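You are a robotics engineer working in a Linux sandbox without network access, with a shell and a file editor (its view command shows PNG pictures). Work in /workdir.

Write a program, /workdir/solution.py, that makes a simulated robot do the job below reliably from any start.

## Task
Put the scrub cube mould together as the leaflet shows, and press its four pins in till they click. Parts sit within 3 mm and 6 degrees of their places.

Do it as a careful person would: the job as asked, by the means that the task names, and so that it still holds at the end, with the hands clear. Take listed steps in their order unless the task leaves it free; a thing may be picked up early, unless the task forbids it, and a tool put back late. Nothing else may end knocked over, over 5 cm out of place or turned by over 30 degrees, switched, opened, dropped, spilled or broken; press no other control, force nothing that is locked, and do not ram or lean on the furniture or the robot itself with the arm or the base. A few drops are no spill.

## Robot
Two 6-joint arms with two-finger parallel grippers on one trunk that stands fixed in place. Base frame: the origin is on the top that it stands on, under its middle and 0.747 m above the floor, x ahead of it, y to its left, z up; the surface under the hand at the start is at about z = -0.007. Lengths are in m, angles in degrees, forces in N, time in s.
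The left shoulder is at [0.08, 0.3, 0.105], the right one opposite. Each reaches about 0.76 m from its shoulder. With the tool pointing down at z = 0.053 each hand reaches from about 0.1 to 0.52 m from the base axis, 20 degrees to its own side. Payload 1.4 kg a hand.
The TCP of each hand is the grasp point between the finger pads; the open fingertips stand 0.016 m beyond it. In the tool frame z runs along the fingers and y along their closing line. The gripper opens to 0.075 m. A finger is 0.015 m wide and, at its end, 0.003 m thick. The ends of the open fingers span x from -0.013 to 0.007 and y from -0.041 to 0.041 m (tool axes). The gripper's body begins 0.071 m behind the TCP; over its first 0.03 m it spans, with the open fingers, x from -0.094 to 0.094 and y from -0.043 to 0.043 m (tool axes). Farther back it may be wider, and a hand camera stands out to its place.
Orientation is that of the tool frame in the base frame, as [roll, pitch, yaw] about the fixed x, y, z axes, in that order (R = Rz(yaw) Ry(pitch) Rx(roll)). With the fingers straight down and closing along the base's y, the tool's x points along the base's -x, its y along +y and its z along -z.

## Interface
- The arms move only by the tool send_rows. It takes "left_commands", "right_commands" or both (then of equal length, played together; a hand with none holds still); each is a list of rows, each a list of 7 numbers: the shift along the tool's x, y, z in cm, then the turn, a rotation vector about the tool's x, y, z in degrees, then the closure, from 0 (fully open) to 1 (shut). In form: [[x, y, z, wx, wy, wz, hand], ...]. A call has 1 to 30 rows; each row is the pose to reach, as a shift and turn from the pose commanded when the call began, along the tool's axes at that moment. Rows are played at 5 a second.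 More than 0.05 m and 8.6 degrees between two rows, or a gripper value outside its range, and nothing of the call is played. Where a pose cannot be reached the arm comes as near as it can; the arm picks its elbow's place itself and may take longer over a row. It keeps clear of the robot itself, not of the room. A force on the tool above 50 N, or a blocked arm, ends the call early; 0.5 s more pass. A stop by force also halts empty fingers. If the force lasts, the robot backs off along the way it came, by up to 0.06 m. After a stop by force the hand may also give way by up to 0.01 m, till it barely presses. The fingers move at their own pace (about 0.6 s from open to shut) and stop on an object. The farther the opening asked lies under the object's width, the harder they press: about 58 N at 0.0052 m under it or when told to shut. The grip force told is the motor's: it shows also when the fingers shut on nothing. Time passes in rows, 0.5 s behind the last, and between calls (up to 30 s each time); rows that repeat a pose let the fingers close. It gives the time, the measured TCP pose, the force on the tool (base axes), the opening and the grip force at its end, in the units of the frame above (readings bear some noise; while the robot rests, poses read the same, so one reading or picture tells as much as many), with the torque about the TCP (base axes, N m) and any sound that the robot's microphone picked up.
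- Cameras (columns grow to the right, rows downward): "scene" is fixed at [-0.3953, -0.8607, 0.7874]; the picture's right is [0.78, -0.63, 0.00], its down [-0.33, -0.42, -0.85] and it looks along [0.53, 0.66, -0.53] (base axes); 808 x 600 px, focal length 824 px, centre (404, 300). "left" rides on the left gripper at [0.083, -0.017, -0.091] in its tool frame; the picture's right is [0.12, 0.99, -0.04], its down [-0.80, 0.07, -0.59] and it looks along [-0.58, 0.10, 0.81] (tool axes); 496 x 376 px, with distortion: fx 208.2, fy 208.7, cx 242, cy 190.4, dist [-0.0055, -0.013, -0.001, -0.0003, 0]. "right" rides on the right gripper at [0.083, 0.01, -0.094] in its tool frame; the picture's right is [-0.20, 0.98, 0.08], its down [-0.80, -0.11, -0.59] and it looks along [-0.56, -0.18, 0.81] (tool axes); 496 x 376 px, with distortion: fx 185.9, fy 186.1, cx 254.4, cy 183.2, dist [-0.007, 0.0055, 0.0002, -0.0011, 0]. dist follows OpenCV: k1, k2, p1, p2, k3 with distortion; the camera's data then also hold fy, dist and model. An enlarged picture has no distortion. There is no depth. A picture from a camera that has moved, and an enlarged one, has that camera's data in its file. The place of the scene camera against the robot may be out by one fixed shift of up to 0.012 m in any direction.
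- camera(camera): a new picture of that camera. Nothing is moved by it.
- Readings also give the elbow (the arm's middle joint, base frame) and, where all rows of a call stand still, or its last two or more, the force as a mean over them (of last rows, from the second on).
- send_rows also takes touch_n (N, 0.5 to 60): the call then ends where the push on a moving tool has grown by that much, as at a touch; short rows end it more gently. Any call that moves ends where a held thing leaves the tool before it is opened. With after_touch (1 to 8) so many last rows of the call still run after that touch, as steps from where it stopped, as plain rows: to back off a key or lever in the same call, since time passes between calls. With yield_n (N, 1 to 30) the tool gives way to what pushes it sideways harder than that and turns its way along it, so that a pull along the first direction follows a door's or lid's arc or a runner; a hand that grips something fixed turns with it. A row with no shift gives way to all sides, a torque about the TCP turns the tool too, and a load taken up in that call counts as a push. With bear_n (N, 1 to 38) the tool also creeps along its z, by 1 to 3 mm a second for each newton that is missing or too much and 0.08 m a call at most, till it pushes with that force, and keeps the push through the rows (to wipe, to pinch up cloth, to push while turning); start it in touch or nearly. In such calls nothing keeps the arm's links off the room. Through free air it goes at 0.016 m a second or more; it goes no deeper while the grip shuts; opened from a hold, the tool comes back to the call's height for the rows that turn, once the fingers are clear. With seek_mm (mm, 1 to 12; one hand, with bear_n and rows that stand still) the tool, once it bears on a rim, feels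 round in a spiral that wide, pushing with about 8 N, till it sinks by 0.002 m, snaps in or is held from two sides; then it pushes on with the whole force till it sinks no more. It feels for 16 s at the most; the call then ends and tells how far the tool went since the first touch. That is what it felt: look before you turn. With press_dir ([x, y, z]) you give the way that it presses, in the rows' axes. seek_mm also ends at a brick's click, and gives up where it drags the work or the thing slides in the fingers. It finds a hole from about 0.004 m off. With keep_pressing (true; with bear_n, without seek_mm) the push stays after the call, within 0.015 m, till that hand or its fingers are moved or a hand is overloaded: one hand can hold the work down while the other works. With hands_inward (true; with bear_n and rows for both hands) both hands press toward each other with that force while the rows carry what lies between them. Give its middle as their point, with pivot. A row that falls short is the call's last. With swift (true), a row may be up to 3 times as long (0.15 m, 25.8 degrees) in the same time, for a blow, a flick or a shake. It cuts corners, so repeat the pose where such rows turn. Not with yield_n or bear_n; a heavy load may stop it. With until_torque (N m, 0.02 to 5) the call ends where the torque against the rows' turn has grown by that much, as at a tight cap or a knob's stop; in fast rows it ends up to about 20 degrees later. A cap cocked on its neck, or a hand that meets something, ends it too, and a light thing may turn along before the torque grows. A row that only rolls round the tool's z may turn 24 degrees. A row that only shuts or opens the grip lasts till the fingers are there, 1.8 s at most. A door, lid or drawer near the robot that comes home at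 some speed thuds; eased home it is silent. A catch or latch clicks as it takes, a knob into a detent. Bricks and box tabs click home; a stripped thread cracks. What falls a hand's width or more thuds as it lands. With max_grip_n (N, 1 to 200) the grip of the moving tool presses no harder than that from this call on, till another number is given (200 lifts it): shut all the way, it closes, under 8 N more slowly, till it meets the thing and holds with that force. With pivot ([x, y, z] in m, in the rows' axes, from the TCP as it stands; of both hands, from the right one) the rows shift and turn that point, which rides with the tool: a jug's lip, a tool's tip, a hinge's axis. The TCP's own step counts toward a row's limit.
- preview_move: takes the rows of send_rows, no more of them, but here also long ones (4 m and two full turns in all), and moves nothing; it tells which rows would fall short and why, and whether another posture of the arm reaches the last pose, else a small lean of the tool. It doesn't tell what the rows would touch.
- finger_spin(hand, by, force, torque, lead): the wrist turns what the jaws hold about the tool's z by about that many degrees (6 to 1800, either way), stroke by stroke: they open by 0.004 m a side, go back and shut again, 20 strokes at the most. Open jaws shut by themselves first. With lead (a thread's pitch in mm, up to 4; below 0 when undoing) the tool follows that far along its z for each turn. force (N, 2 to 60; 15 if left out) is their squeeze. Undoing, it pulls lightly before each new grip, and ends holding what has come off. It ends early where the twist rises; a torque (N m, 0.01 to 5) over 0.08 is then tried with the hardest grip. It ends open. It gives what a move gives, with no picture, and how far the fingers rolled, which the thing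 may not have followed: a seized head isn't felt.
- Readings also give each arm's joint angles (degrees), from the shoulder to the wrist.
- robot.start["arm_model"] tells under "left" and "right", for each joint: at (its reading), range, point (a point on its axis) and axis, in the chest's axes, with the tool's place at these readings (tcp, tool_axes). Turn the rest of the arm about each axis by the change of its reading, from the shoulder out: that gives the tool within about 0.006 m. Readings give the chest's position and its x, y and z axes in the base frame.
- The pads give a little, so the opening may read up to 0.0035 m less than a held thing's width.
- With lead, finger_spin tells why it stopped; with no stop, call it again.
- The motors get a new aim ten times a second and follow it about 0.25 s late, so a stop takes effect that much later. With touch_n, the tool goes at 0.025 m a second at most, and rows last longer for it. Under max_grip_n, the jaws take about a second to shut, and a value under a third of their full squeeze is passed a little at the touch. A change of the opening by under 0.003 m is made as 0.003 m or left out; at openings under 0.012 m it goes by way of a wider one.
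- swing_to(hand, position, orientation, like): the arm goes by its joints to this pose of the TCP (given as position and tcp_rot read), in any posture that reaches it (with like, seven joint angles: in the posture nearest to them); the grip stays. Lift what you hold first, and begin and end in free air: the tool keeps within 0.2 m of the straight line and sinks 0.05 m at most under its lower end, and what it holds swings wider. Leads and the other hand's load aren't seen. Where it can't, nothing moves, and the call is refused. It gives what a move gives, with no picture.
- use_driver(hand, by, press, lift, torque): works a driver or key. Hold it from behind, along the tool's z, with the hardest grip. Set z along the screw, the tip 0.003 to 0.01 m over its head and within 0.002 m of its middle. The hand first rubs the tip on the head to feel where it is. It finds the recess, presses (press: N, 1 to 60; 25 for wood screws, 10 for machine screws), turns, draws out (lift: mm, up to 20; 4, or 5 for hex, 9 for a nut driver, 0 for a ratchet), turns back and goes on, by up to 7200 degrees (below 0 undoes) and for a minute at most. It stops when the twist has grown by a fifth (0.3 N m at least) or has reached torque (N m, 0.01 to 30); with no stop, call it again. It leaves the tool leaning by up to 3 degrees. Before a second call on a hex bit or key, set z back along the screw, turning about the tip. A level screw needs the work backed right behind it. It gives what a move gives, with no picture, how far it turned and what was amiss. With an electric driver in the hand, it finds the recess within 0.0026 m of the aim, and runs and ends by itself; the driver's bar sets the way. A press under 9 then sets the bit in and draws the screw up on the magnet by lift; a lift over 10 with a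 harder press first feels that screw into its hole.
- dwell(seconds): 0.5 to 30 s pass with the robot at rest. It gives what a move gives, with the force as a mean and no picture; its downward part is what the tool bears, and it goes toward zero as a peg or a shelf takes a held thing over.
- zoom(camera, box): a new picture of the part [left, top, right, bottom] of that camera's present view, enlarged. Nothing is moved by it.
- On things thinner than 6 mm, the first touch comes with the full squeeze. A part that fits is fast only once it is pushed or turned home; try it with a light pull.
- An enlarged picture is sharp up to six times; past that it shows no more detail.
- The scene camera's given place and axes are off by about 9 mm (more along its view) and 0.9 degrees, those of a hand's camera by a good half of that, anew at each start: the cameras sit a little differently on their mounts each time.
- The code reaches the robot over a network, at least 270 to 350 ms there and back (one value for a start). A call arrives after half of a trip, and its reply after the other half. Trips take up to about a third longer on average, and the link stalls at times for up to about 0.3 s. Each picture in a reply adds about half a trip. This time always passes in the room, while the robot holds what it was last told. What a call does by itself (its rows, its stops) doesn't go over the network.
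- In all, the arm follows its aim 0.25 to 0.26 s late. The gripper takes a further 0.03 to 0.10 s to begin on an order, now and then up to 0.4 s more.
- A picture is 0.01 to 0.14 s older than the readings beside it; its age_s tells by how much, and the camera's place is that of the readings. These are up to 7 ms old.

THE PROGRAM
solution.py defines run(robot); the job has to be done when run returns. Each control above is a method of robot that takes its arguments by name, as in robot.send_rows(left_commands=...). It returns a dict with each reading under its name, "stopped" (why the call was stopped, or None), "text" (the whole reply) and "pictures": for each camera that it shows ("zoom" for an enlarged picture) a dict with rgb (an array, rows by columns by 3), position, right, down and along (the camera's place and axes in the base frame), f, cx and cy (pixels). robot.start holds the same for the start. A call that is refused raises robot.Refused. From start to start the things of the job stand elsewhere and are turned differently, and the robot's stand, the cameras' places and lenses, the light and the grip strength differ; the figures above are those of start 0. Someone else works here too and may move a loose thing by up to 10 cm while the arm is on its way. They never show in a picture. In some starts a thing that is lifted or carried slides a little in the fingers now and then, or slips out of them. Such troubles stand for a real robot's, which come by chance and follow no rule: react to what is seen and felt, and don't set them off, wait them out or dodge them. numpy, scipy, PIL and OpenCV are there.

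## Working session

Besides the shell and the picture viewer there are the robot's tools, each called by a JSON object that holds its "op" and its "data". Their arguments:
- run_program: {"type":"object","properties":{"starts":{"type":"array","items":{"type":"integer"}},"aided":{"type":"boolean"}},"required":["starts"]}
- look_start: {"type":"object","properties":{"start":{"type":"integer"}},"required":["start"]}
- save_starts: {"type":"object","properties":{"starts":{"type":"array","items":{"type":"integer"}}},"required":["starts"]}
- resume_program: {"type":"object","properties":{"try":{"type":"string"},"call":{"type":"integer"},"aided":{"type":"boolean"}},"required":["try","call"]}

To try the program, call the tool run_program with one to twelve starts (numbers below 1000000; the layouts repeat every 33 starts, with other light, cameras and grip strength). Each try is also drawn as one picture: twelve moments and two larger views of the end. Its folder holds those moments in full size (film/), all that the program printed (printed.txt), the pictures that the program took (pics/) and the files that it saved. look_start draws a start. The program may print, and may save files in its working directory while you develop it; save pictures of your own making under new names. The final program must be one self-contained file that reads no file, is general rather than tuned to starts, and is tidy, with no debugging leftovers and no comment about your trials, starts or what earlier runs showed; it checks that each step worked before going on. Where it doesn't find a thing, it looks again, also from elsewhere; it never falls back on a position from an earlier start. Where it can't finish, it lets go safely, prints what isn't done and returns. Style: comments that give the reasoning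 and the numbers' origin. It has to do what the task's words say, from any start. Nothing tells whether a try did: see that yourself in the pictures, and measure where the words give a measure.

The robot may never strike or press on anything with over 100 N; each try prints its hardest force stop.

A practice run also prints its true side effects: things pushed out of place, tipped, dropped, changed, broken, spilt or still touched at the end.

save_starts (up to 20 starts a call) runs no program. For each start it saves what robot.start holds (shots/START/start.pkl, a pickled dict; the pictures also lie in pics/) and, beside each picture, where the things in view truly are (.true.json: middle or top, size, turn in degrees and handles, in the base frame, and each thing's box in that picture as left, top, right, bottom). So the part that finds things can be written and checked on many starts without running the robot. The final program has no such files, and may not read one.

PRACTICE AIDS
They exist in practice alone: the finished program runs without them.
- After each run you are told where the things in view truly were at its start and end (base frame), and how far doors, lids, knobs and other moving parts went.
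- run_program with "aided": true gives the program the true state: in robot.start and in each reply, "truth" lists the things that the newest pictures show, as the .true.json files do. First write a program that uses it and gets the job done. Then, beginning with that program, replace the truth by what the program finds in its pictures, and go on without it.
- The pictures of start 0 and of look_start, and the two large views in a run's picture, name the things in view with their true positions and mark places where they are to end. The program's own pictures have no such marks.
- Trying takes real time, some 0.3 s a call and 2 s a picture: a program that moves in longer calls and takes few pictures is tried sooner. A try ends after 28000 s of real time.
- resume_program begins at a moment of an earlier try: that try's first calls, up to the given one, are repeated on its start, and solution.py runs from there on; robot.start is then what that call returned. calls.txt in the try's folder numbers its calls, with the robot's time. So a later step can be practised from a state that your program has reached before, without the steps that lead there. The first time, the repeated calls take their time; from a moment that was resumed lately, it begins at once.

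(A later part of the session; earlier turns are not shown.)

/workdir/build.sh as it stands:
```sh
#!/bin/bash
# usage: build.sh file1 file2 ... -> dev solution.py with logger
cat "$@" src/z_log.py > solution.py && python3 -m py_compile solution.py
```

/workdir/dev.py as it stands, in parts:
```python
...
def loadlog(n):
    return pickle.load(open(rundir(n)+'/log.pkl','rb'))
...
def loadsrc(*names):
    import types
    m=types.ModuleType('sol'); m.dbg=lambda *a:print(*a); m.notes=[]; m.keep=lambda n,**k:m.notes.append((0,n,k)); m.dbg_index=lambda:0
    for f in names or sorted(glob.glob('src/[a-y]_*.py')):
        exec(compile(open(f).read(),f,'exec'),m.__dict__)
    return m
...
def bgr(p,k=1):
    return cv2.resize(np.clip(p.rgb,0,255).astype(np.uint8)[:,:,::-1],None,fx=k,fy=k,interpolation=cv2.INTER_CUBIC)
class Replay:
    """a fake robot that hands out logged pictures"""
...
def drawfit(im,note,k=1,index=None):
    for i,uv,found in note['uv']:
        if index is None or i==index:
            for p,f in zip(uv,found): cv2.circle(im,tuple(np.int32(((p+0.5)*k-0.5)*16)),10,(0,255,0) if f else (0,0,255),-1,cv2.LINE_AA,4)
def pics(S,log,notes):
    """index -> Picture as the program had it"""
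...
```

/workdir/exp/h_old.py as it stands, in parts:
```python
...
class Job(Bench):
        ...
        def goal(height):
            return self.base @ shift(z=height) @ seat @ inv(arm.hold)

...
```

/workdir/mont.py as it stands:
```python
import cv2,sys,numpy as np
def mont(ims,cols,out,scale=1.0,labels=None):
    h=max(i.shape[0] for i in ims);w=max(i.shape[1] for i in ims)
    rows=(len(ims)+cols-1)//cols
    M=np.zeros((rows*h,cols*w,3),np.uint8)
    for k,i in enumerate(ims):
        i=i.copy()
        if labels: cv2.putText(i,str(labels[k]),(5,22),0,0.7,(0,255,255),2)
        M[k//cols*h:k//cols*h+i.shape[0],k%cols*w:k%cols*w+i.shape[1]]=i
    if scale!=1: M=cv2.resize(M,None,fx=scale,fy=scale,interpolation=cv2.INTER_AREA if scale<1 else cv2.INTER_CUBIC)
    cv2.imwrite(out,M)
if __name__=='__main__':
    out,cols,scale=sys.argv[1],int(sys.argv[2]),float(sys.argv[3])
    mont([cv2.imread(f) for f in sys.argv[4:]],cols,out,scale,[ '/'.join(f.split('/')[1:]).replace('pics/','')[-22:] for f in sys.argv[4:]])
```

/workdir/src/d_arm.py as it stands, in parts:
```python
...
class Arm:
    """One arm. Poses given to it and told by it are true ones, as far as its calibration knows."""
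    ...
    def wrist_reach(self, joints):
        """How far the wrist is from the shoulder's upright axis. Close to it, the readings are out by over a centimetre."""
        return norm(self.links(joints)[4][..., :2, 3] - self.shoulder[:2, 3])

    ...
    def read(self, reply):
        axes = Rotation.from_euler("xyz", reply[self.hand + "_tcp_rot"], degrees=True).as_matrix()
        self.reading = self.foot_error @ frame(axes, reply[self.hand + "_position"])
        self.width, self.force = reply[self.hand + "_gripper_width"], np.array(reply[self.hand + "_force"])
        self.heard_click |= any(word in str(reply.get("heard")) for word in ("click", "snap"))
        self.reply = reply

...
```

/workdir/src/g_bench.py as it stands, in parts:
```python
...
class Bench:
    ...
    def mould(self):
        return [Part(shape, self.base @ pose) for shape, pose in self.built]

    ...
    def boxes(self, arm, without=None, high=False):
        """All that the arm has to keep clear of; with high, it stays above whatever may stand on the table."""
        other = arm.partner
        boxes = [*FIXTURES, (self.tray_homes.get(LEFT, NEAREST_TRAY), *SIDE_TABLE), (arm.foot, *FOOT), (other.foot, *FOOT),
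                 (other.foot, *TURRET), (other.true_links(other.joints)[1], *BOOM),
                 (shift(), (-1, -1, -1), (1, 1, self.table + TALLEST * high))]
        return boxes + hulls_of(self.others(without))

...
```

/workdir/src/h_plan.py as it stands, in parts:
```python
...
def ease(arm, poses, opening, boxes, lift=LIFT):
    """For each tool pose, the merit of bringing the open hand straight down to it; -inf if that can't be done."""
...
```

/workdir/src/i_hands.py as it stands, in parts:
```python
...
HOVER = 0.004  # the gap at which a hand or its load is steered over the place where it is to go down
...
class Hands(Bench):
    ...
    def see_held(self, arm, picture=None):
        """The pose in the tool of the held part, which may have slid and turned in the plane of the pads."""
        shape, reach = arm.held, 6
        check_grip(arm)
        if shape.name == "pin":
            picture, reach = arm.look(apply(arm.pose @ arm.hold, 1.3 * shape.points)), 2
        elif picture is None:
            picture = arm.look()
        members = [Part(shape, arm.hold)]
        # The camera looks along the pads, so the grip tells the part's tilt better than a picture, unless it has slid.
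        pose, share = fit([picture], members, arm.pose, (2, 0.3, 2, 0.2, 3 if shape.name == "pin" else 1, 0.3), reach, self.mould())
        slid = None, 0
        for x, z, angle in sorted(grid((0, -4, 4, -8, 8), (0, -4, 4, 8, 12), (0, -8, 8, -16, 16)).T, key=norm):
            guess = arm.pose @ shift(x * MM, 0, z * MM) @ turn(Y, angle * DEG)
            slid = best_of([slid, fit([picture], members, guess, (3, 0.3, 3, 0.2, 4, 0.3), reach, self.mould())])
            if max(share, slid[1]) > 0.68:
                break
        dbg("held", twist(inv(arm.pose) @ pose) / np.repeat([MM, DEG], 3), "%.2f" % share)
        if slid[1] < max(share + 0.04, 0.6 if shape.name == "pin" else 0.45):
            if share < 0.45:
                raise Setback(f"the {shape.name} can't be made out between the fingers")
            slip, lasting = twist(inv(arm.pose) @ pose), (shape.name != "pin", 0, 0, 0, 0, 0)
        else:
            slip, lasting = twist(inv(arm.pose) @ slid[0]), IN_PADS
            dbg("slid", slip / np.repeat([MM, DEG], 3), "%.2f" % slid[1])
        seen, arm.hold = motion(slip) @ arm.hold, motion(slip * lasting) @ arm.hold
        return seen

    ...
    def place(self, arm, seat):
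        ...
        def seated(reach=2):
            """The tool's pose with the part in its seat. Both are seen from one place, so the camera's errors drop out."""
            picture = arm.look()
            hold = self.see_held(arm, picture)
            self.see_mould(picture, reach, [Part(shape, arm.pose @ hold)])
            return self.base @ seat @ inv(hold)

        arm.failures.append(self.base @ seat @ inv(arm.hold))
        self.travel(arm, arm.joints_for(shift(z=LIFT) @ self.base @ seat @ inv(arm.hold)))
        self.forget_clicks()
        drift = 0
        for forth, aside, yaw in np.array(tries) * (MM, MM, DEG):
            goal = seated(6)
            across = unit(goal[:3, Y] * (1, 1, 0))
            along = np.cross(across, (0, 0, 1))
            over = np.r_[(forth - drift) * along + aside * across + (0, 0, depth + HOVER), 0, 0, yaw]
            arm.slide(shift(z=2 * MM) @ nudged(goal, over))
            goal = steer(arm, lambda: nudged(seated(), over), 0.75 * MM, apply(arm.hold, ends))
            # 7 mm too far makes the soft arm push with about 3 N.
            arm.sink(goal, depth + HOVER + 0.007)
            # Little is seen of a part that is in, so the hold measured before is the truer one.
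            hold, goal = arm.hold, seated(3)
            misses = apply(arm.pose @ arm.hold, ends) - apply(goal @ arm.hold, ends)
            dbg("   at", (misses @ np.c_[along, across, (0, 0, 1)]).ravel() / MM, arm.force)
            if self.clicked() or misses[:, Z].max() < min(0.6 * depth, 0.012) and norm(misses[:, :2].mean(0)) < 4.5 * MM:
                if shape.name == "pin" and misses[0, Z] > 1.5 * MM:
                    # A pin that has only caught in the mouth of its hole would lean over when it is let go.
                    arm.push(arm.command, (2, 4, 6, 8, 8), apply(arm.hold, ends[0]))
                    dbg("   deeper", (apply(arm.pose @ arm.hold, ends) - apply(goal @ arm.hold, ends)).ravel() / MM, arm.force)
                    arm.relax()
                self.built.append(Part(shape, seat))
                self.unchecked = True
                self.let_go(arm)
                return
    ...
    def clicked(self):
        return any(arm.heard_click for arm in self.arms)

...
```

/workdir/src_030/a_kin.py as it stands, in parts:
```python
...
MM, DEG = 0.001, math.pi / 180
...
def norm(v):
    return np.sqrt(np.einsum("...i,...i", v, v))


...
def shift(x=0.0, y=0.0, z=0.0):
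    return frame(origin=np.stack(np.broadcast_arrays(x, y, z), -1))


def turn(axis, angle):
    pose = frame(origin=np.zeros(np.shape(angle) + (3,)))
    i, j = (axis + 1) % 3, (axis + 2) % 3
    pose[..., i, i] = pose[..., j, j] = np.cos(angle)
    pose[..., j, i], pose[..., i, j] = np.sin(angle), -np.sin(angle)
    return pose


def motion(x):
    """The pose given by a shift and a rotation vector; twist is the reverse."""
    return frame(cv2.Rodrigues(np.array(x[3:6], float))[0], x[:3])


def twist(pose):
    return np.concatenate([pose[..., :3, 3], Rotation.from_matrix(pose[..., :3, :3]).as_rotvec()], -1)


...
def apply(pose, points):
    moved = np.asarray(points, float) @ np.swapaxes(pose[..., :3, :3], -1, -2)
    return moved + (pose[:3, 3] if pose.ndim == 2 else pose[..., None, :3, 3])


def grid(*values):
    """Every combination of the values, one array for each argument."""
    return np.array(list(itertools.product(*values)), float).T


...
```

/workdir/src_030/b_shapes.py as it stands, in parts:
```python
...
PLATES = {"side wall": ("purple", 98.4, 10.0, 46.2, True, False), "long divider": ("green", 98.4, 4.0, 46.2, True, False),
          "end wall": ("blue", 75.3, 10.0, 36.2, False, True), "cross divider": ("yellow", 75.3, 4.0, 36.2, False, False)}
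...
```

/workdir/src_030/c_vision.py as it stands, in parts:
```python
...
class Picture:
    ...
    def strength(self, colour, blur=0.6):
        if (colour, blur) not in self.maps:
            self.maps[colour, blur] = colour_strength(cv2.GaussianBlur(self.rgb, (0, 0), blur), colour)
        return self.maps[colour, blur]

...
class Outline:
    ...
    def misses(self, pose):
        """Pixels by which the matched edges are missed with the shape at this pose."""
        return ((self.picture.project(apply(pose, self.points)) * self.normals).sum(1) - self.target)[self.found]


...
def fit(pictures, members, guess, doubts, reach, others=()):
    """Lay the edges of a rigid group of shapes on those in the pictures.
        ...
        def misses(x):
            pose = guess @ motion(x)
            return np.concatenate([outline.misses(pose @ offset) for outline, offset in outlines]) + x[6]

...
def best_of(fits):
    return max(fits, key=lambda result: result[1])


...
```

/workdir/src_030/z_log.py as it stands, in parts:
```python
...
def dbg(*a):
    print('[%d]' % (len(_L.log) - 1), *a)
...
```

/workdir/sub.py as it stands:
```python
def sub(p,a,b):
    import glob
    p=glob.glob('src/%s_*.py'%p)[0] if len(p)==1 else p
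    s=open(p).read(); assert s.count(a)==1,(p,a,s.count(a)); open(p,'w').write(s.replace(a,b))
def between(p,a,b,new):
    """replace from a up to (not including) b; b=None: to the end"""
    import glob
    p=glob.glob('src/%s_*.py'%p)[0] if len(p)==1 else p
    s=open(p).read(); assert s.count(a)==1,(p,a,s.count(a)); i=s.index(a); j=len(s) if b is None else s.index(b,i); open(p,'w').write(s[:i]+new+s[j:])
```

View /workdir/v/show.png

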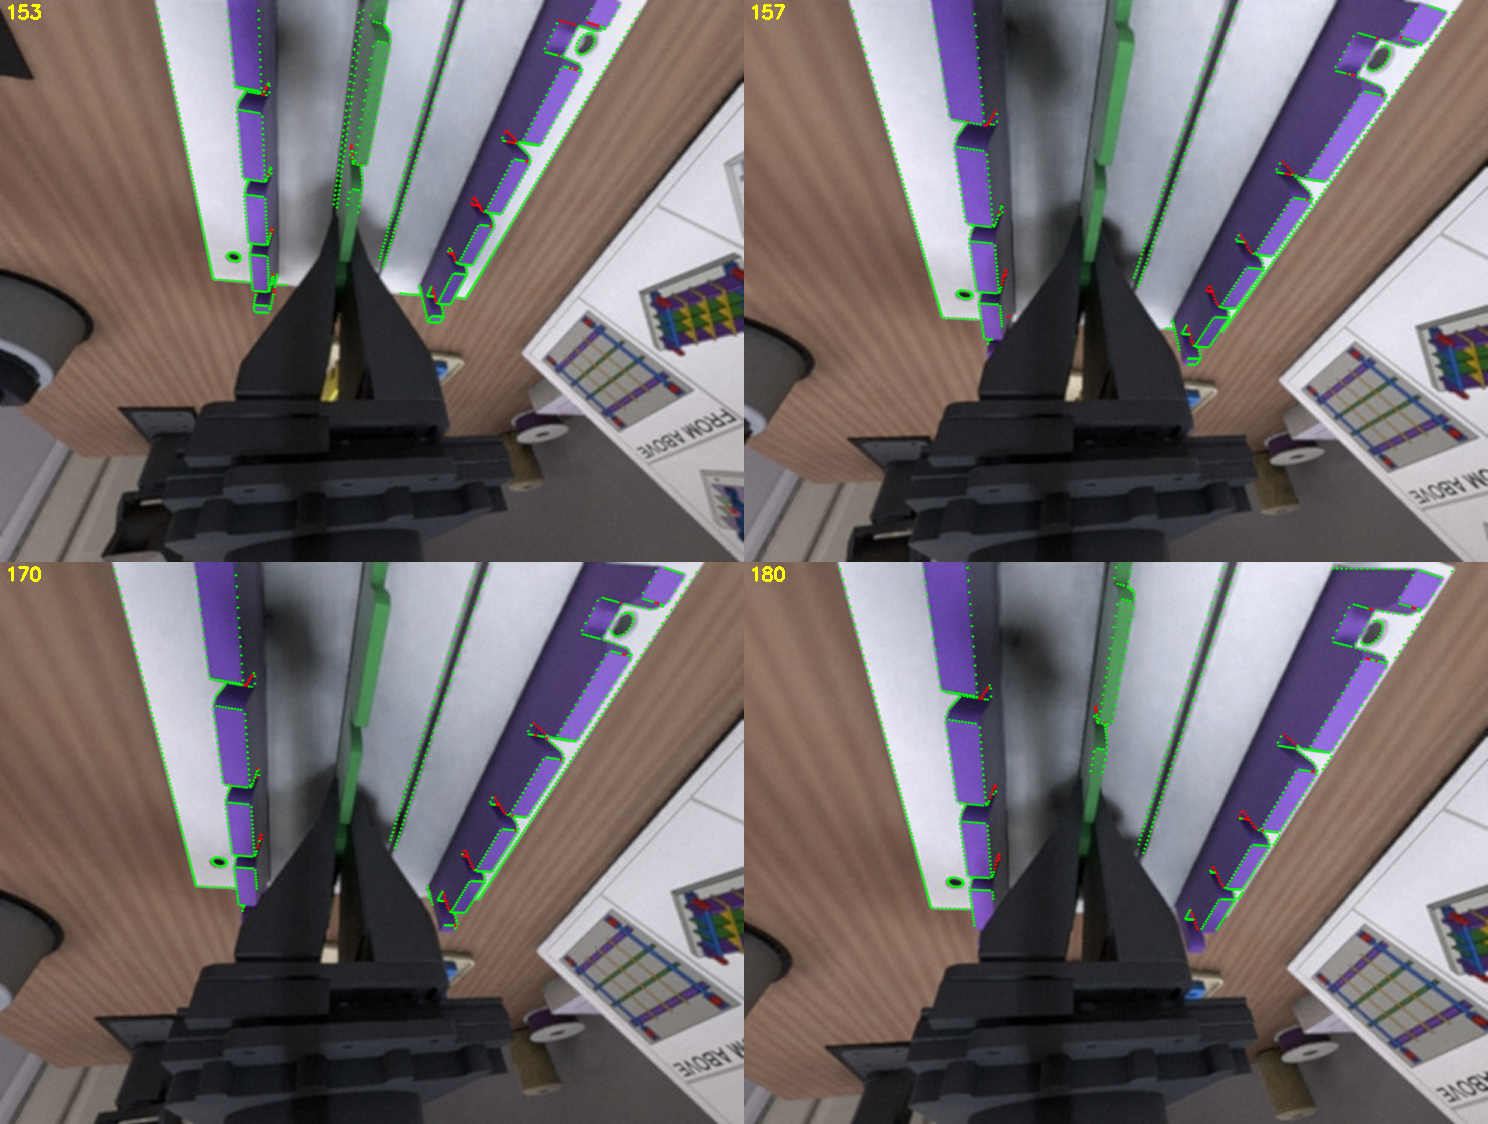

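```bash
cd /workdir && cat > exp/s1.py <<'EOF'
import glob,re,sys
import numpy as np
rows=[]
for f in sorted(glob.glob('runs/0[23]*_start*/printed.txt')):
    if int(f[5:8])<21: continue
    L=open(f).read().split('\n'); name=''
    for i,l in enumerate(L):
        m=re.search(r'MOVE (.*?) (left|right)',l)
        if m: name=m.group(1)
        if ' slid ' in l and ' held ' in L[i-1] and name!='pin':
            v=lambda s:[float(x) for x in re.findall(r'-?\d+\.\d*',s)]
            h,s=v(L[i-1]),v(l)
            if len(h)!=7 or len(s)!=7: continue
            nxt=[v(x)[-1] for x in L[i+1:i+12] if ' held ' in x][:3]
            prv=[v(x)[-1] for x in L[max(0,i-12):i-1] if ' held ' in x][-2:]
            print(f[5:16],l.split()[0],name[:7],'tight x%.1f z%.1f r%.1f %.2f'%(h[0],h[2],h[4],h[6]),'| slid x%.1f z%.1f r%.1f %.2f'%(s[0],s[2],s[4],s[6]),'gain %.2f'%(s[6]-h[6]),'prev',prv,'next',nxt)
EOF
python3 exp/s1.py | cut -c1-170 | head -70
```

```text
021_start1/ [219] cross d tight x-1.3 z-1.0 r-0.0 0.70 | slid x-1.9 z-0.8 r0.9 0.78 gain 0.08 prev [0.74, 0.76] next [0.78, 0.77, 0.78]
021_start1/ [227] cross d tight x0.0 z1.0 r-0.5 0.80 | slid x0.1 z0.4 r-1.4 0.86 gain 0.06 prev [0.77, 0.78] next []
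021_start10 [297] cross d tight x-0.2 z-1.2 r0.0 0.79 | slid x-0.1 z-2.8 r-1.7 0.83 gain 0.04 prev [0.76, 0.78] next []
021_start18 [119] long di tight x-0.6 z-0.2 r-0.1 0.67 | slid x-0.6 z-1.1 r-0.9 0.71 gain 0.04 prev [0.89, 0.89] next [0.65, 0.71, 0.75]
021_start18 [121] long di tight x-0.1 z0.2 r0.1 0.65 | slid x-2.9 z1.8 r-3.6 0.70 gain 0.05 prev [0.89, 0.67] next [0.71, 0.75, 0.78]
021_start18 [325] cross d tight x-0.1 z-1.7 r-0.2 0.77 | slid x0.0 z-3.3 r-1.0 0.81 gain 0.04 prev [0.8, 0.78] next [0.85]
021_start27 [188] end wal tight x0.5 z0.4 r-0.5 0.31 | slid x-3.6 z0.6 r-1.2 0.55 gain 0.24 prev [] next [0.83, 0.85, 0.83]
021_start5/ [172] end wal tight x-0.4 z-0.7 r-0.2 0.49 | slid x-0.7 z-0.4 r-0.3 0.54 gain 0.05 prev [0.63, 0.59] next [0.56, 0.57]
023_start12 [61] side wa tight x0.9 z1.1 r-0.0 0.68 | slid x1.4 z-0.7 r-0.6 0.80 gain 0.12 prev [0.81, 0.83] next [0.84, 0.8]
023_start19 [92] side wa tight x-0.3 z2.6 r-0.9 0.50 | slid x0.1 z9.6 r-1.1 0.75 gain 0.25 prev [0.85, 0.85] next [0.85, 0.86, 0.85]
023_start19 [138] long di tight x0.6 z-0.8 r-0.3 0.63 | slid x0.4 z5.5 r1.5 0.69 gain 0.06 prev [0.65, 0.66] next [0.56, 0.7, 0.86]
023_start19 [140] long di tight x0.1 z-2.1 r-0.6 0.56 | slid x0.4 z-5.6 r-1.8 0.63 gain 0.07 prev [0.66, 0.63] next [0.7, 0.86]
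023_start19 [170] end wal tight x0.1 z-0.9 r1.0 0.66 | slid x-1.1 z-2.6 r-1.3 0.80 gain 0.14 prev [0.79, 0.77] next [0.8, 0.87]
023_start21 [130] long di tight x-0.5 z-0.0 r-0.1 0.61 | slid x-0.4 z0.6 r0.8 0.66 gain 0.05 prev [0.84, 0.83] next [0.66, 0.65, 0.66]
023_start9/ [77] side wa tight x1.3 z4.5 r0.4 0.67 | slid x1.2 z7.1 r2.6 0.77 gain 0.10 prev [0.93, 0.9] next [0.82, 0.82, 0.86]
023_start9/ [97] side wa tight x0.1 z1.3 r-1.1 0.79 | slid x0.3 z1.1 r-2.9 0.89 gain 0.10 prev [0.82, 0.8] next [0.9, 0.81, 0.82]
023_start9/ [107] side wa tight x-0.1 z1.4 r-0.7 0.76 | slid x0.3 z1.0 r-2.8 0.90 gain 0.14 prev [0.82, 0.82] next [0.9, 0.81, 0.8]
023_start9/ [125] side wa tight x-0.1 z1.4 r-0.6 0.81 | slid x0.0 z1.5 r-1.8 0.86 gain 0.05 prev [0.88, 0.9] next [0.93, 0.93, 0.91]
024_start1/ [229] cross d tight x1.5 z1.2 r-0.4 0.35 | slid x-15.0 z4.7 r-2.4 0.72 gain 0.37 prev [] next [0.86]
024_start27 [188] end wal tight x1.3 z-0.0 r-0.1 0.36 | slid x-4.6 z1.1 r-1.3 0.55 gain 0.19 prev [] next [0.83, 0.88, 0.86]
024_start27 [224] end wal tight x-0.7 z0.0 r0.4 0.64 | slid x-1.4 z0.1 r-0.3 0.81 gain 0.17 prev [0.62, 0.86] next [0.84, 0.83, 0.84]
024_start27 [283] cross d tight x-0.0 z-1.5 r-0.3 0.89 | slid x1.1 z-3.1 r-1.9 0.93 gain 0.04 prev [0.92] next [0.94, 0.92, 0.94]
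024_start31 [153] long di tight x-0.5 z-2.0 r1.7 0.76 | slid x-0.1 z0.0 r5.0 0.84 gain 0.08 prev [0.7, 0.75] next [0.75, 0.65, 0.62]
024_start31 [161] long di tight x-0.3 z-0.7 r0.4 0.65 | slid x-1.5 z1.9 r1.0 0.70 gain 0.05 prev [0.65, 0.62] next [0.82, 0.85, 0.66]
024_start31 [169] long di tight x-0.6 z-0.9 r0.7 0.65 | slid x-1.7 z1.3 r1.0 0.71 gain 0.06 prev [0.85, 0.66] next [0.74, 0.77, 0.77]
024_start31 [244] long di tight x-0.5 z-1.4 r1.4 0.74 | slid x0.1 z0.4 r4.8 0.80 gain 0.06 prev [0.79, 0.75] next [0.64, 0.84, 0.63]
024_start6/ [61] side wa tight x1.2 z3.9 r0.4 0.58 | slid x3.0 z1.8 r-0.7 0.71 gain 0.13 prev [0.87, 0.9] next [0.71, 0.71, 0.81]
025_start11 [298] side wa tight x-0.5 z5.7 r-2.6 0.68 | slid x0.7 z1.8 r-8.8 0.79 gain 0.11 prev [0.8, 0.77] next [0.79, 0.79]
025_start21 [113] side wa tight x0.5 z-1.0 r1.1 0.83 | slid x0.8 z-0.4 r2.4 0.90 gain 0.07 prev [0.87, 0.86] next [0.84, 0.88, 0.9]
025_start21 [115] side wa tight x0.4 z-0.9 r1.1 0.84 | slid x0.8 z-0.2 r2.5 0.89 gain 0.05 prev [0.86, 0.83] next [0.88, 0.9, 0.89]
025_start21 [199] long di tight x-0.4 z0.7 r-1.5 0.81 | slid x-0.7 z-1.7 r-5.5 0.86 gain 0.05 prev [0.83] next [0.67, 0.76, 0.69]
025_start21 [209] long di tight x0.0 z-0.4 r-0.2 0.66 | slid x0.1 z-0.6 r-0.3 0.72 gain 0.06 prev [0.69, 0.62] next [0.81]
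026_start2/ [126] long di tight x-0.0 z-0.3 r0.4 0.89 | slid x-0.0 z-0.1 r0.8 0.94 gain 0.05 prev [0.88, 0.89] next [0.94, 0.93, 0.92]
026_start2/ [247] cross d tight x0.1 z-3.9 r0.1 0.93 | slid x0.1 z-5.0 r-0.5 0.98 gain 0.05 prev [0.82, 0.84] next []
026_start27 [186] end wal tight x0.1 z0.2 r0.2 0.35 | slid x-10.7 z3.4 r-0.3 0.69 gain 0.34 prev [] next [0.68]
026_start27 [208] end wal tight x0.7 z0.7 r-0.0 0.43 | slid x4.0 z1.4 r-0.3 0.61 gain 0.18 prev [] next [0.83, 0.84, 0.84]
026_start27 [270] cross d tight x0.0 z-0.5 r-0.5 0.93 | slid x-0.3 z-1.4 r-1.9 0.99 gain 0.06 prev [0.86, 0.84] next []
026_start27 [299] cross d tight x-0.1 z-0.5 r-0.4 0.95 | slid x-0.4 z-1.4 r-1.9 0.99 gain 0.04 prev [0.87, 0.88] next []
026_start5/ [258] cross d tight x0.0 z0.3 r-1.1 0.78 | slid x-0.2 z0.1 r-1.5 0.87 gain 0.09 prev [0.71, 0.71] next []
026_start6/ [220] end wal tight x3.6 z8.8 r-1.0 0.58 | slid x3.4 z12.0 r-0.1 0.63 gain 0.05 prev [] next [0.76, 0.79, 0.8]
027_start25 [198] end wal tight x-0.2 z-0.9 r0.0 0.61 | slid x-0.3 z0.6 r0.3 0.65 gain 0.04 prev [] next [0.77, 0.75, 0.75]
027_start28 [281] cross d tight x0.3 z-0.4 r-0.4 0.71 | slid x0.4 z-1.9 r-0.8 0.77 gain 0.06 prev [0.74, 0.79] next [0.73, 0.89]
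027_start32 [230] cross d tight x0.1 z-1.5 r-0.2 0.89 | slid x0.2 z-2.5 r-1.0 0.93 gain 0.04 prev [0.77, 0.77] next []
027_start36 [166] end wal tight x-0.8 z-2.8 r-0.5 0.72 | slid x-0.9 z-3.8 r-1.1 0.76 gain 0.04 prev [] next [0.81, 0.82, 0.81]
027_start37 [151] long di tight x-0.0 z-0.7 r0.2 0.84 | slid x0.1 z0.1 r1.2 0.90 gain 0.06 prev [0.84, 0.85] next [0.89, 0.92, 0.9]
027_start43 [204] long di tight x-0.1 z-0.6 r0.3 0.65 | slid x-0.0 z0.0 r1.3 0.73 gain 0.08 prev [0.91, 0.89] next [0.9, 0.9, 0.91]
029_start30 [190] end wal tight x-1.9 z-2.5 r0.8 0.33 | slid x2.3 z-1.4 r9.3 0.70 gain 0.37 prev [0.71, 0.71] next [0.37, 0.72, 0.7]
029_start30 [192] end wal tight x-1.7 z-3.2 r1.3 0.37 | slid x-9.1 z4.5 r8.5 0.69 gain 0.32 prev [0.71, 0.33] next [0.72, 0.7, 0.7]
029_start63 [263] cross d tight x0.1 z-2.2 r0.1 0.92 | slid x0.3 z-3.3 r-0.8 0.97 gain 0.05 prev [0.81, 0.84] next []
030_start50 [341] cross d tight x0.2 z-2.2 r0.0 0.89 | slid x0.5 z-4.0 r-1.3 0.97 gain 0.08 prev [0.82, 0.84] next []
030_start70 [162] long di tight x-0.0 z-0.0 r0.6 0.71 | slid x-0.0 z0.2 r0.9 0.75 gain 0.04 prev [0.74, 0.72] next [0.89]
030_start96 [125] side wa tight x-0.8 z-1.8 r-0.7 0.64 | slid x0.8 z-0.1 r3.9 0.68 gain 0.04 prev [] next [0.68, 0.76, 0.78]
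030_start96 [311] end wal tight x0.5 z-0.7 r-0.1 0.49 | slid x5.5 z-3.4 r0.3 0.57 gain 0.08 prev [] next [0.83, 0.84, 0.83]
031_start40 [157] long di tight x0.1 z-0.2 r-0.0 0.65 | slid x-3.5 z1.2 r-5.9 0.69 gain 0.04 prev [0.88, 0.73] next [0.63, 0.64, 0.61]
031_start40 [163] long di tight x0.1 z-4.2 r1.1 0.61 | slid x-3.4 z3.5 r2.2 0.72 gain 0.11 prev [0.63, 0.64] next [0.87, 0.65, 0.63]
031_start40 [172] long di tight x-0.1 z-4.6 r1.6 0.63 | slid x0.1 z-5.5 r2.1 0.69 gain 0.06 prev [0.65, 0.63] next [0.65, 0.65, 0.65]
031_start40 [174] long di tight x0.2 z-0.3 r0.5 0.65 | slid x-3.3 z2.6 r-4.0 0.70 gain 0.05 prev [0.63, 0.63] next [0.65, 0.65, 0.85]
031_start40 [184] long di tight x0.1 z-3.6 r1.3 0.65 | slid x0.3 z-4.5 r1.2 0.69 gain 0.04 prev [0.85, 0.65] next [0.74, 0.66, 0.61]
031_start40 [188] long di tight x-0.0 z0.1 r0.6 0.66 | slid x-2.7 z3.5 r-1.8 0.73 gain 0.07 prev [0.65, 0.74] next [0.61, 0.67, 0.86]
031_start40 [199] long di tight x-0.2 z-2.8 r1.0 0.63 | slid x0.2 z-3.4 r1.8 0.68 gain 0.05 prev [0.86, 0.67] next [0.69, 0.71, 0.7]
031_start40 [229] long di tight x0.0 z2.0 r-0.6 0.74 | slid x-0.5 z4.4 r-2.3 0.80 gain 0.06 prev [0.85, 0.67] next [0.72, 0.74, 0.85]
031_start59 [288] cross d tight x-0.1 z-1.8 r-0.4 0.75 | slid x-0.1 z-3.6 r-0.9 0.80 gain 0.05 prev [0.91] next [0.78, 0.76, 0.79]
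031_start90 [218] long di tight x-0.1 z-0.5 r-0.0 0.84 | slid x0.1 z-0.1 r0.9 0.89 gain 0.05 prev [0.86, 0.86] next [0.9, 0.91, 0.92]
031_start96 [102] side wa tight x-0.2 z-1.7 r-0.8 0.66 | slid x1.0 z6.4 r8.3 0.70 gain 0.04 prev [] next [0.66, 0.75, 0.75]
031_start96 [105] side wa tight x-0.7 z0.8 r-1.6 0.66 | slid x-0.1 z-4.0 r-6.1 0.71 gain 0.05 prev [0.66] next [0.75, 0.75, 0.77]
031_start96 [236] end wal tight x-0.1 z-0.8 r-0.1 0.45 | slid x10.3 z-2.9 r1.2 0.56 gain 0.11 prev [] next [0.76, 0.81, 0.82]
```

```bash
cd /workdir && cat > exp/s2.py <<'EOF'
import sys; sys.path.insert(0,'.')
from dev import *
S=loadsrc(); ims=[]
for arg in sys.argv[1:]:
    run,call=arg.split(':'); call=int(call); log,notes=loadlog('runs/'+run)
    P=pics(S,log,[n for n in notes if n[0]==call])[call]
    f=[k for i,n,k in notes if i==call and n=='fit'][0]
    k=5; im=bgr(P,k); uv=f['uv'][0][1]; c=int(uv[:,0].mean())
    st=cv2.resize(np.uint8(np.clip(P.strength(S.PLATES[f['members'][0][0]][0])*4,0,255)),None,fx=k,fy=k,interpolation=cv2.INTER_CUBIC)
    drawfit(im,f,k)
    ims+=[im[:k*170,k*(c-20):k*(c+20)],np.dstack([st]*3)[:k*170,k*(c-20):k*(c+20)]]
cv2.imwrite('v/s2.png',np.hstack(ims))
EOF
python3 exp/s2.py 031_start40:153 031_start40:157 023_start19:138
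```

```text
(no output)
```

View /workdir/v/s2.png

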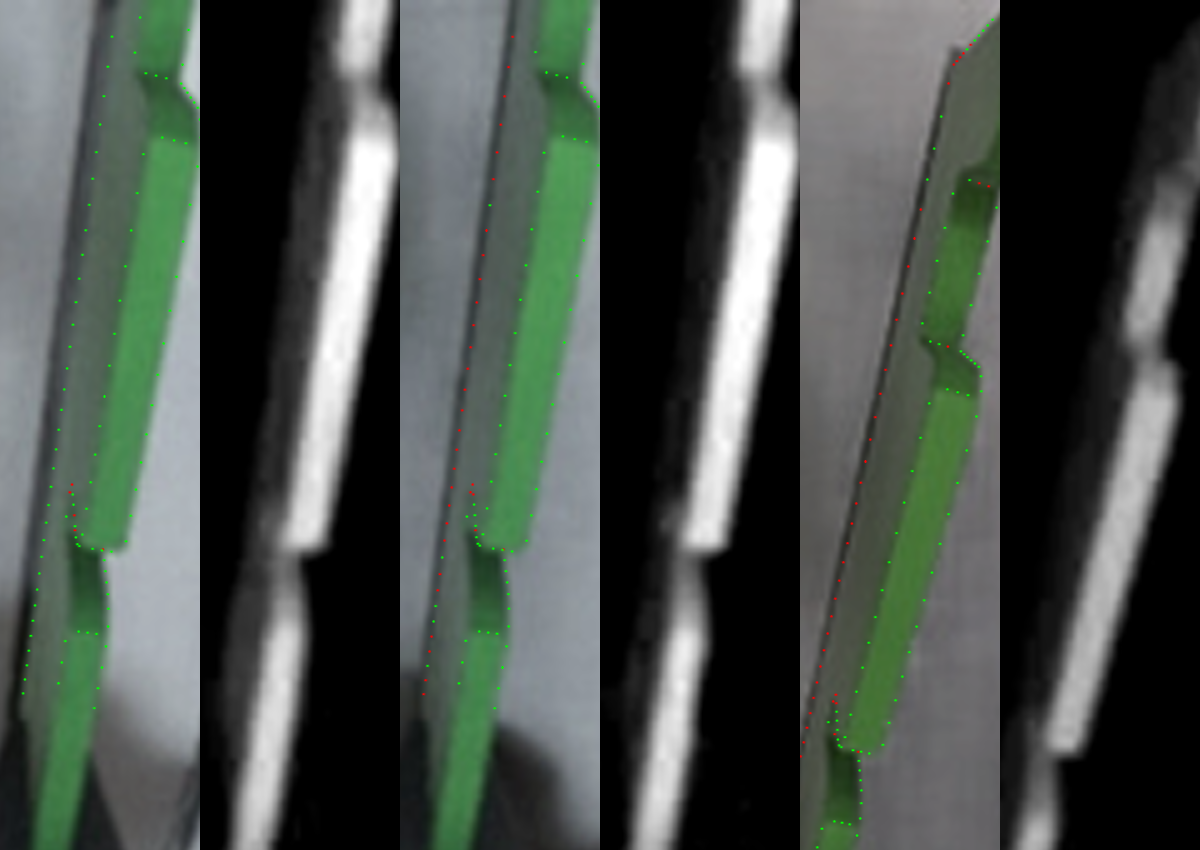

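```bash
cd /workdir && cat > exp/s3.py <<'EOF'
import sys,re; sys.path.insert(0,'.')
from dev import *
S=loadsrc(); MM=S.MM; DEG=S.DEG
for f in sorted(glob.glob('runs/0[23]*_start*/printed.txt')):
    if int(f[5:8])<23: continue
    L=open(f).read().split('\n'); name=''; log=None
    for i,l in enumerate(L):
        m=re.search(r'MOVE (.*?) (left|right)',l)
        if m: name=m.group(1)
        if ' slid ' in l and ' held ' in L[i-1] and name!='pin':
            v=lambda s:[float(x) for x in re.findall(r'-?\d+\.\d*',s)]
            h,s=v(L[i-1]),v(l)
            if len(h)!=7 or len(s)!=7: continue
            if abs(s[4]-h[4])<1.5: continue
            call=int(l.split()[0][1:-1])
            if log is None: log,notes=loadlog(f[:-12])
            F=[k for j,n,k in notes if j==call and n=='fit' and k['members'][0][0]==name]
            tool=F[0]['guess']; P=[k['guess']@S.motion(k['x']) for k in F]
            d=[np.abs(S.twist(S.inv(tool)@p)/np.repeat([MM,DEG],3)-s[:6]).max() for p in P]; b=1+int(np.argmin(d[1:]))
            out=[]
            for k in (0,b):
                pose=P[k]@F[k]['members'][0][1]; n=len(F[k]['uv'][0][1]); sh=(h,s)[k>0][6]
                out.append('tilt %4.1f n %3d hit %5.1f sh %.2f'%(np.degrees(np.arccos(pose[2,2])),n,n*sh,sh))
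            T=[t for t in log[call][2].get('truth',[]) if t['name']==name]
            t=min(T,key=lambda t:S.norm(np.array(t['centre'])-S.apply(pose,(0,0,.02)))) if T else {}
            print(f[5:16],call,name[:6],' | '.join(out),'true',t.get('tilt'),'d %.1f'%S.norm(np.subtract(s,h)[:6]),'guess',b)
EOF
python3 exp/s3.py
```

```text
023_start19 138 long d tilt  0.9 n 152 hit  95.8 sh 0.63 | tilt  2.2 n 119 hit  82.1 sh 0.69 true 1 d 6.6 guess 45
023_start19 170 end wa tilt  2.1 n 139 hit  91.7 sh 0.66 | tilt  0.2 n 138 hit 110.4 sh 0.80 true 1 d 3.1 guess 2
023_start9/ 77 side w tilt  0.7 n 129 hit  86.4 sh 0.67 | tilt  2.9 n 132 hit 101.6 sh 0.77 true 1 d 3.5 guess 1
023_start9/ 97 side w tilt  0.7 n 101 hit  79.8 sh 0.79 | tilt  2.5 n 101 hit  89.9 sh 0.89 true 3 d 1.8 guess 1
023_start9/ 107 side w tilt  0.5 n 101 hit  76.8 sh 0.76 | tilt  1.7 n 101 hit  90.9 sh 0.90 true 2 d 2.2 guess 1
024_start1/ 229 cross  tilt  0.1 n  99 hit  34.6 sh 0.35 | tilt  2.2 n  74 hit  53.3 sh 0.72 true 0 d 16.9 guess 7
024_start27 283 cross  tilt  0.2 n  89 hit  79.2 sh 0.89 | tilt  1.6 n  85 hit  79.0 sh 0.93 true 0 d 2.5 guess 1
024_start31 153 long d tilt  0.6 n 136 hit 103.4 sh 0.76 | tilt  3.6 n 137 hit 115.1 sh 0.84 true 3 d 3.9 guess 1
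024_start31 244 long d tilt  0.6 n 135 hit  99.9 sh 0.74 | tilt  3.6 n 133 hit 106.4 sh 0.80 true 3 d 3.9 guess 1
025_start11 298 side w tilt 42.5 n 245 hit 166.6 sh 0.68 | tilt 48.7 n 235 hit 185.7 sh 0.79 true 48 d 7.4 guess 1
025_start21 199 long d tilt  1.9 n 113 hit  91.5 sh 0.81 | tilt  5.9 n 113 hit  97.2 sh 0.86 true 6 d 4.7 guess 1
026_start27 299 cross  tilt  0.8 n  54 hit  51.3 sh 0.95 | tilt  0.8 n  53 hit  52.5 sh 0.99 true 1 d 1.9 guess 1
029_start30 190 end wa tilt  0.7 n 120 hit  39.6 sh 0.33 | tilt  9.2 n 116 hit  81.2 sh 0.70 true 8 d 9.5 guess 8
029_start30 192 end wa tilt  1.6 n 130 hit  48.1 sh 0.37 | tilt  8.7 n 155 hit 106.9 sh 0.69 true 9 d 12.8 guess 53
030_start96 125 side w tilt  1.1 n 184 hit 117.8 sh 0.64 | tilt  4.2 n 130 hit  88.4 sh 0.68 true 1 d 5.2 guess 23
031_start40 157 long d tilt  0.9 n 107 hit  69.5 sh 0.65 | tilt  6.6 n 101 hit  69.7 sh 0.69 true 1 d 7.1 guess 106
031_start40 174 long d tilt  0.7 n 106 hit  68.9 sh 0.65 | tilt  4.2 n 104 hit  72.8 sh 0.70 true 1 d 6.5 guess 112
031_start40 188 long d tilt  0.5 n 113 hit  74.6 sh 0.66 | tilt  2.5 n  97 hit  70.8 sh 0.73 true 2 d 5.0 guess 52
031_start40 229 long d tilt  0.8 n 110 hit  81.4 sh 0.74 | tilt  2.3 n 118 hit  94.4 sh 0.80 true 1 d 3.0 guess 1
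031_start96 102 side w tilt  1.6 n 188 hit 124.1 sh 0.66 | tilt  8.8 n 148 hit 103.6 sh 0.70 true 1 d 12.2 guess 93
031_start96 105 side w tilt  2.0 n 179 hit 118.1 sh 0.66 | tilt  6.5 n 177 hit 125.7 sh 0.71 true 9 d 6.7 guess 1
```

```bash
cd /workdir && cat > exp/s4.py <<'EOF'
import sys,re; sys.path.insert(0,'.')
from dev import *
S=loadsrc(); MM=S.MM; DEG=S.DEG; R=[]
for f in sorted(glob.glob('runs/0[2-9]*_start*/printed.txt')):
    if int(f[5:8])<int(sys.argv[1]): continue
    L=open(f).read().split('\n'); name=''; log=None; k=0
    for i,l in enumerate(L):
        m=re.search(r'MOVE (.*?) (left|right) .* lean (\d+)',l)
        if m: name,hand,lean=m.groups(); k=0
        if re.search(r'\] +at ',l) and name=='pin':
            v=[float(x) for x in re.findall(r'-?\d+\.\d*',l)]; call=int(l.split()[0][1:-1]); k+=1
            if log is None: log,notes=loadlog(f[:-12]); arms={h:S.Arm(Replay(log),h) for h in('left','right')}
            j=call
            while 'left_position' not in log[j][2]: j-=1
            q=np.array(log[j][2][hand+'_joint angles'])[S.JOINTS]
            R.append((f[5:16],call,hand,int(lean),k,arms[hand].wrist_reach(q*DEG)/MM,q[2],v[:3]))
F=[r for r in R if r[4]==1]
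for lo,hi in ((0,80),(80,120),(120,160),(160,220),(220,300),(300,400),(400,600)):
    G=[r for r in F if lo<=r[5]<hi]
    if G: print(lo,hi,len(G),'failed',sum(r[7][2]>6.3 or np.hypot(*r[7][:2])>4.5 for r in G),'along mean %.1f sd %.1f'%(np.mean([r[7][0] for r in G]),np.std([r[7][0] for r in G])))
for r in F:
    if r[7][2]>6.3 or np.hypot(*r[7][:2])>4.5: print(*r[:5],'%.0f'%r[5],r[6:])
print(np.bincount([r[4] for r in R]))
EOF
python3 exp/s4.py 23
```

```text
120 160 24 failed 3 along mean 1.0 sd 2.2
160 220 35 failed 6 along mean 1.6 sd 2.8
220 300 48 failed 3 along mean 1.5 sd 1.8
300 400 21 failed 2 along mean 1.0 sd 2.9
400 600 22 failed 0 along mean 0.5 sd 0.9
024_start29 443 left 58 1 189 (np.float64(155.2), [8.55, -2.67, 10.81])
024_start29 535 left 62 1 364 (np.float64(109.5), [2.1, -6.82, 10.61])
026_start2/ 457 left 58 1 227 (np.float64(150.0), [2.75, 1.47, 10.65])
026_start29 425 left 58 1 186 (np.float64(156.4), [9.31, -1.2, 10.47])
026_start6/ 643 left 62 1 204 (np.float64(157.3), [3.14, -0.54, 10.05])
027_start23 402 left 58 1 254 (np.float64(144.7), [5.11, 0.23, 5.69])
027_start25 485 left 58 1 277 (np.float64(140.5), [8.05, -4.92, 10.58])
027_start37 514 left 62 1 215 (np.float64(155.4), [5.03, -0.05, 9.22])
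027_start43 632 left 58 1 182 (np.float64(157.4), [6.34, 0.28, 6.2])
027_start46 479 left 58 1 162 (np.float64(159.9), [8.4, -4.99, 10.96])
030_start24 591 left 62 1 126 (np.float64(162.4), [5.41, -0.05, -1.31])
030_start90 462 left 62 1 129 (np.float64(159.5), [4.57, -0.31, -1.0])
031_start47 592 left 66 1 152 (np.float64(160.0), [5.04, -1.57, 11.63])
031_start96 607 right 58 1 328 (np.float64(130.9), [13.29, 1.48, 11.85])
[  0 150  15   7   5   4   3   1]
```

```bash
cd /workdir && cat > ed4.py <<'EOF'
from sub import *
between('i','        slid = None, 0\n','        dbg("held"','''        slid = None, 0
        for k, (x, z, angle) in enumerate(sorted(grid((0, -4, 4, -8, 8), (0, -4, 4, 8, 12), (0, -8, 8, -16, 16)).T, key=norm)):
            guess = arm.pose @ shift(x * MM, 0, z * MM) @ turn(Y, angle * DEG)
            free = fit([picture], members, guess, (3, 0.3, 3, 0.2, 4, 0.3), reach, self.mould())
            # Of so many guesses, some will fit a little better by chance.
            if k == 0 or free[1] > share + 0.1:
                slid = best_of([slid, free])
            if max(share, slid[1]) > 0.68:
                break
''')
sub('i','''            goal = seated(6)
''','''            goal = seated(6)
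            if ease(arm, goal[None], arm.width, self.boxes(arm), HOVER)[0] == -np.inf:
                break  # The part has slid so that the hand would meet something.
''')
sub('i','''            if self.clicked() or misses[:, Z].max() < min(0.6 * depth, 0.012) and norm(misses[:, :2].mean(0)) < 4.5 * MM:
                if shape.name == "pin" and misses[0, Z] > 1.5 * MM:''','''            proud, off = misses[:, Z].max(), norm(misses[:, :2].mean(0))
            # The deeper a part has gone, the less it can be anywhere but in its seat.
            if self.clicked() or proud < min(0.6 * depth, 0.012) and off < np.interp(proud, (0, 3 * MM), (7.5 * MM, 4.5 * MM)):
                if shape.name == "pin" and proud > 1.5 * MM:''')
EOF
python3 ed4.py; ./build.sh src/[a-y]_*.py; python3 exp/fake.py 14 | tail -3
```

```text
MOVE pin left -4.7 [350.  555.7  12.6] lean 62 w 19 [0. 0.] [ 86.9 -92.1  37.1] [ 0.5 -0.  -0.9]
14 calls 217 rows 1540
63s
```

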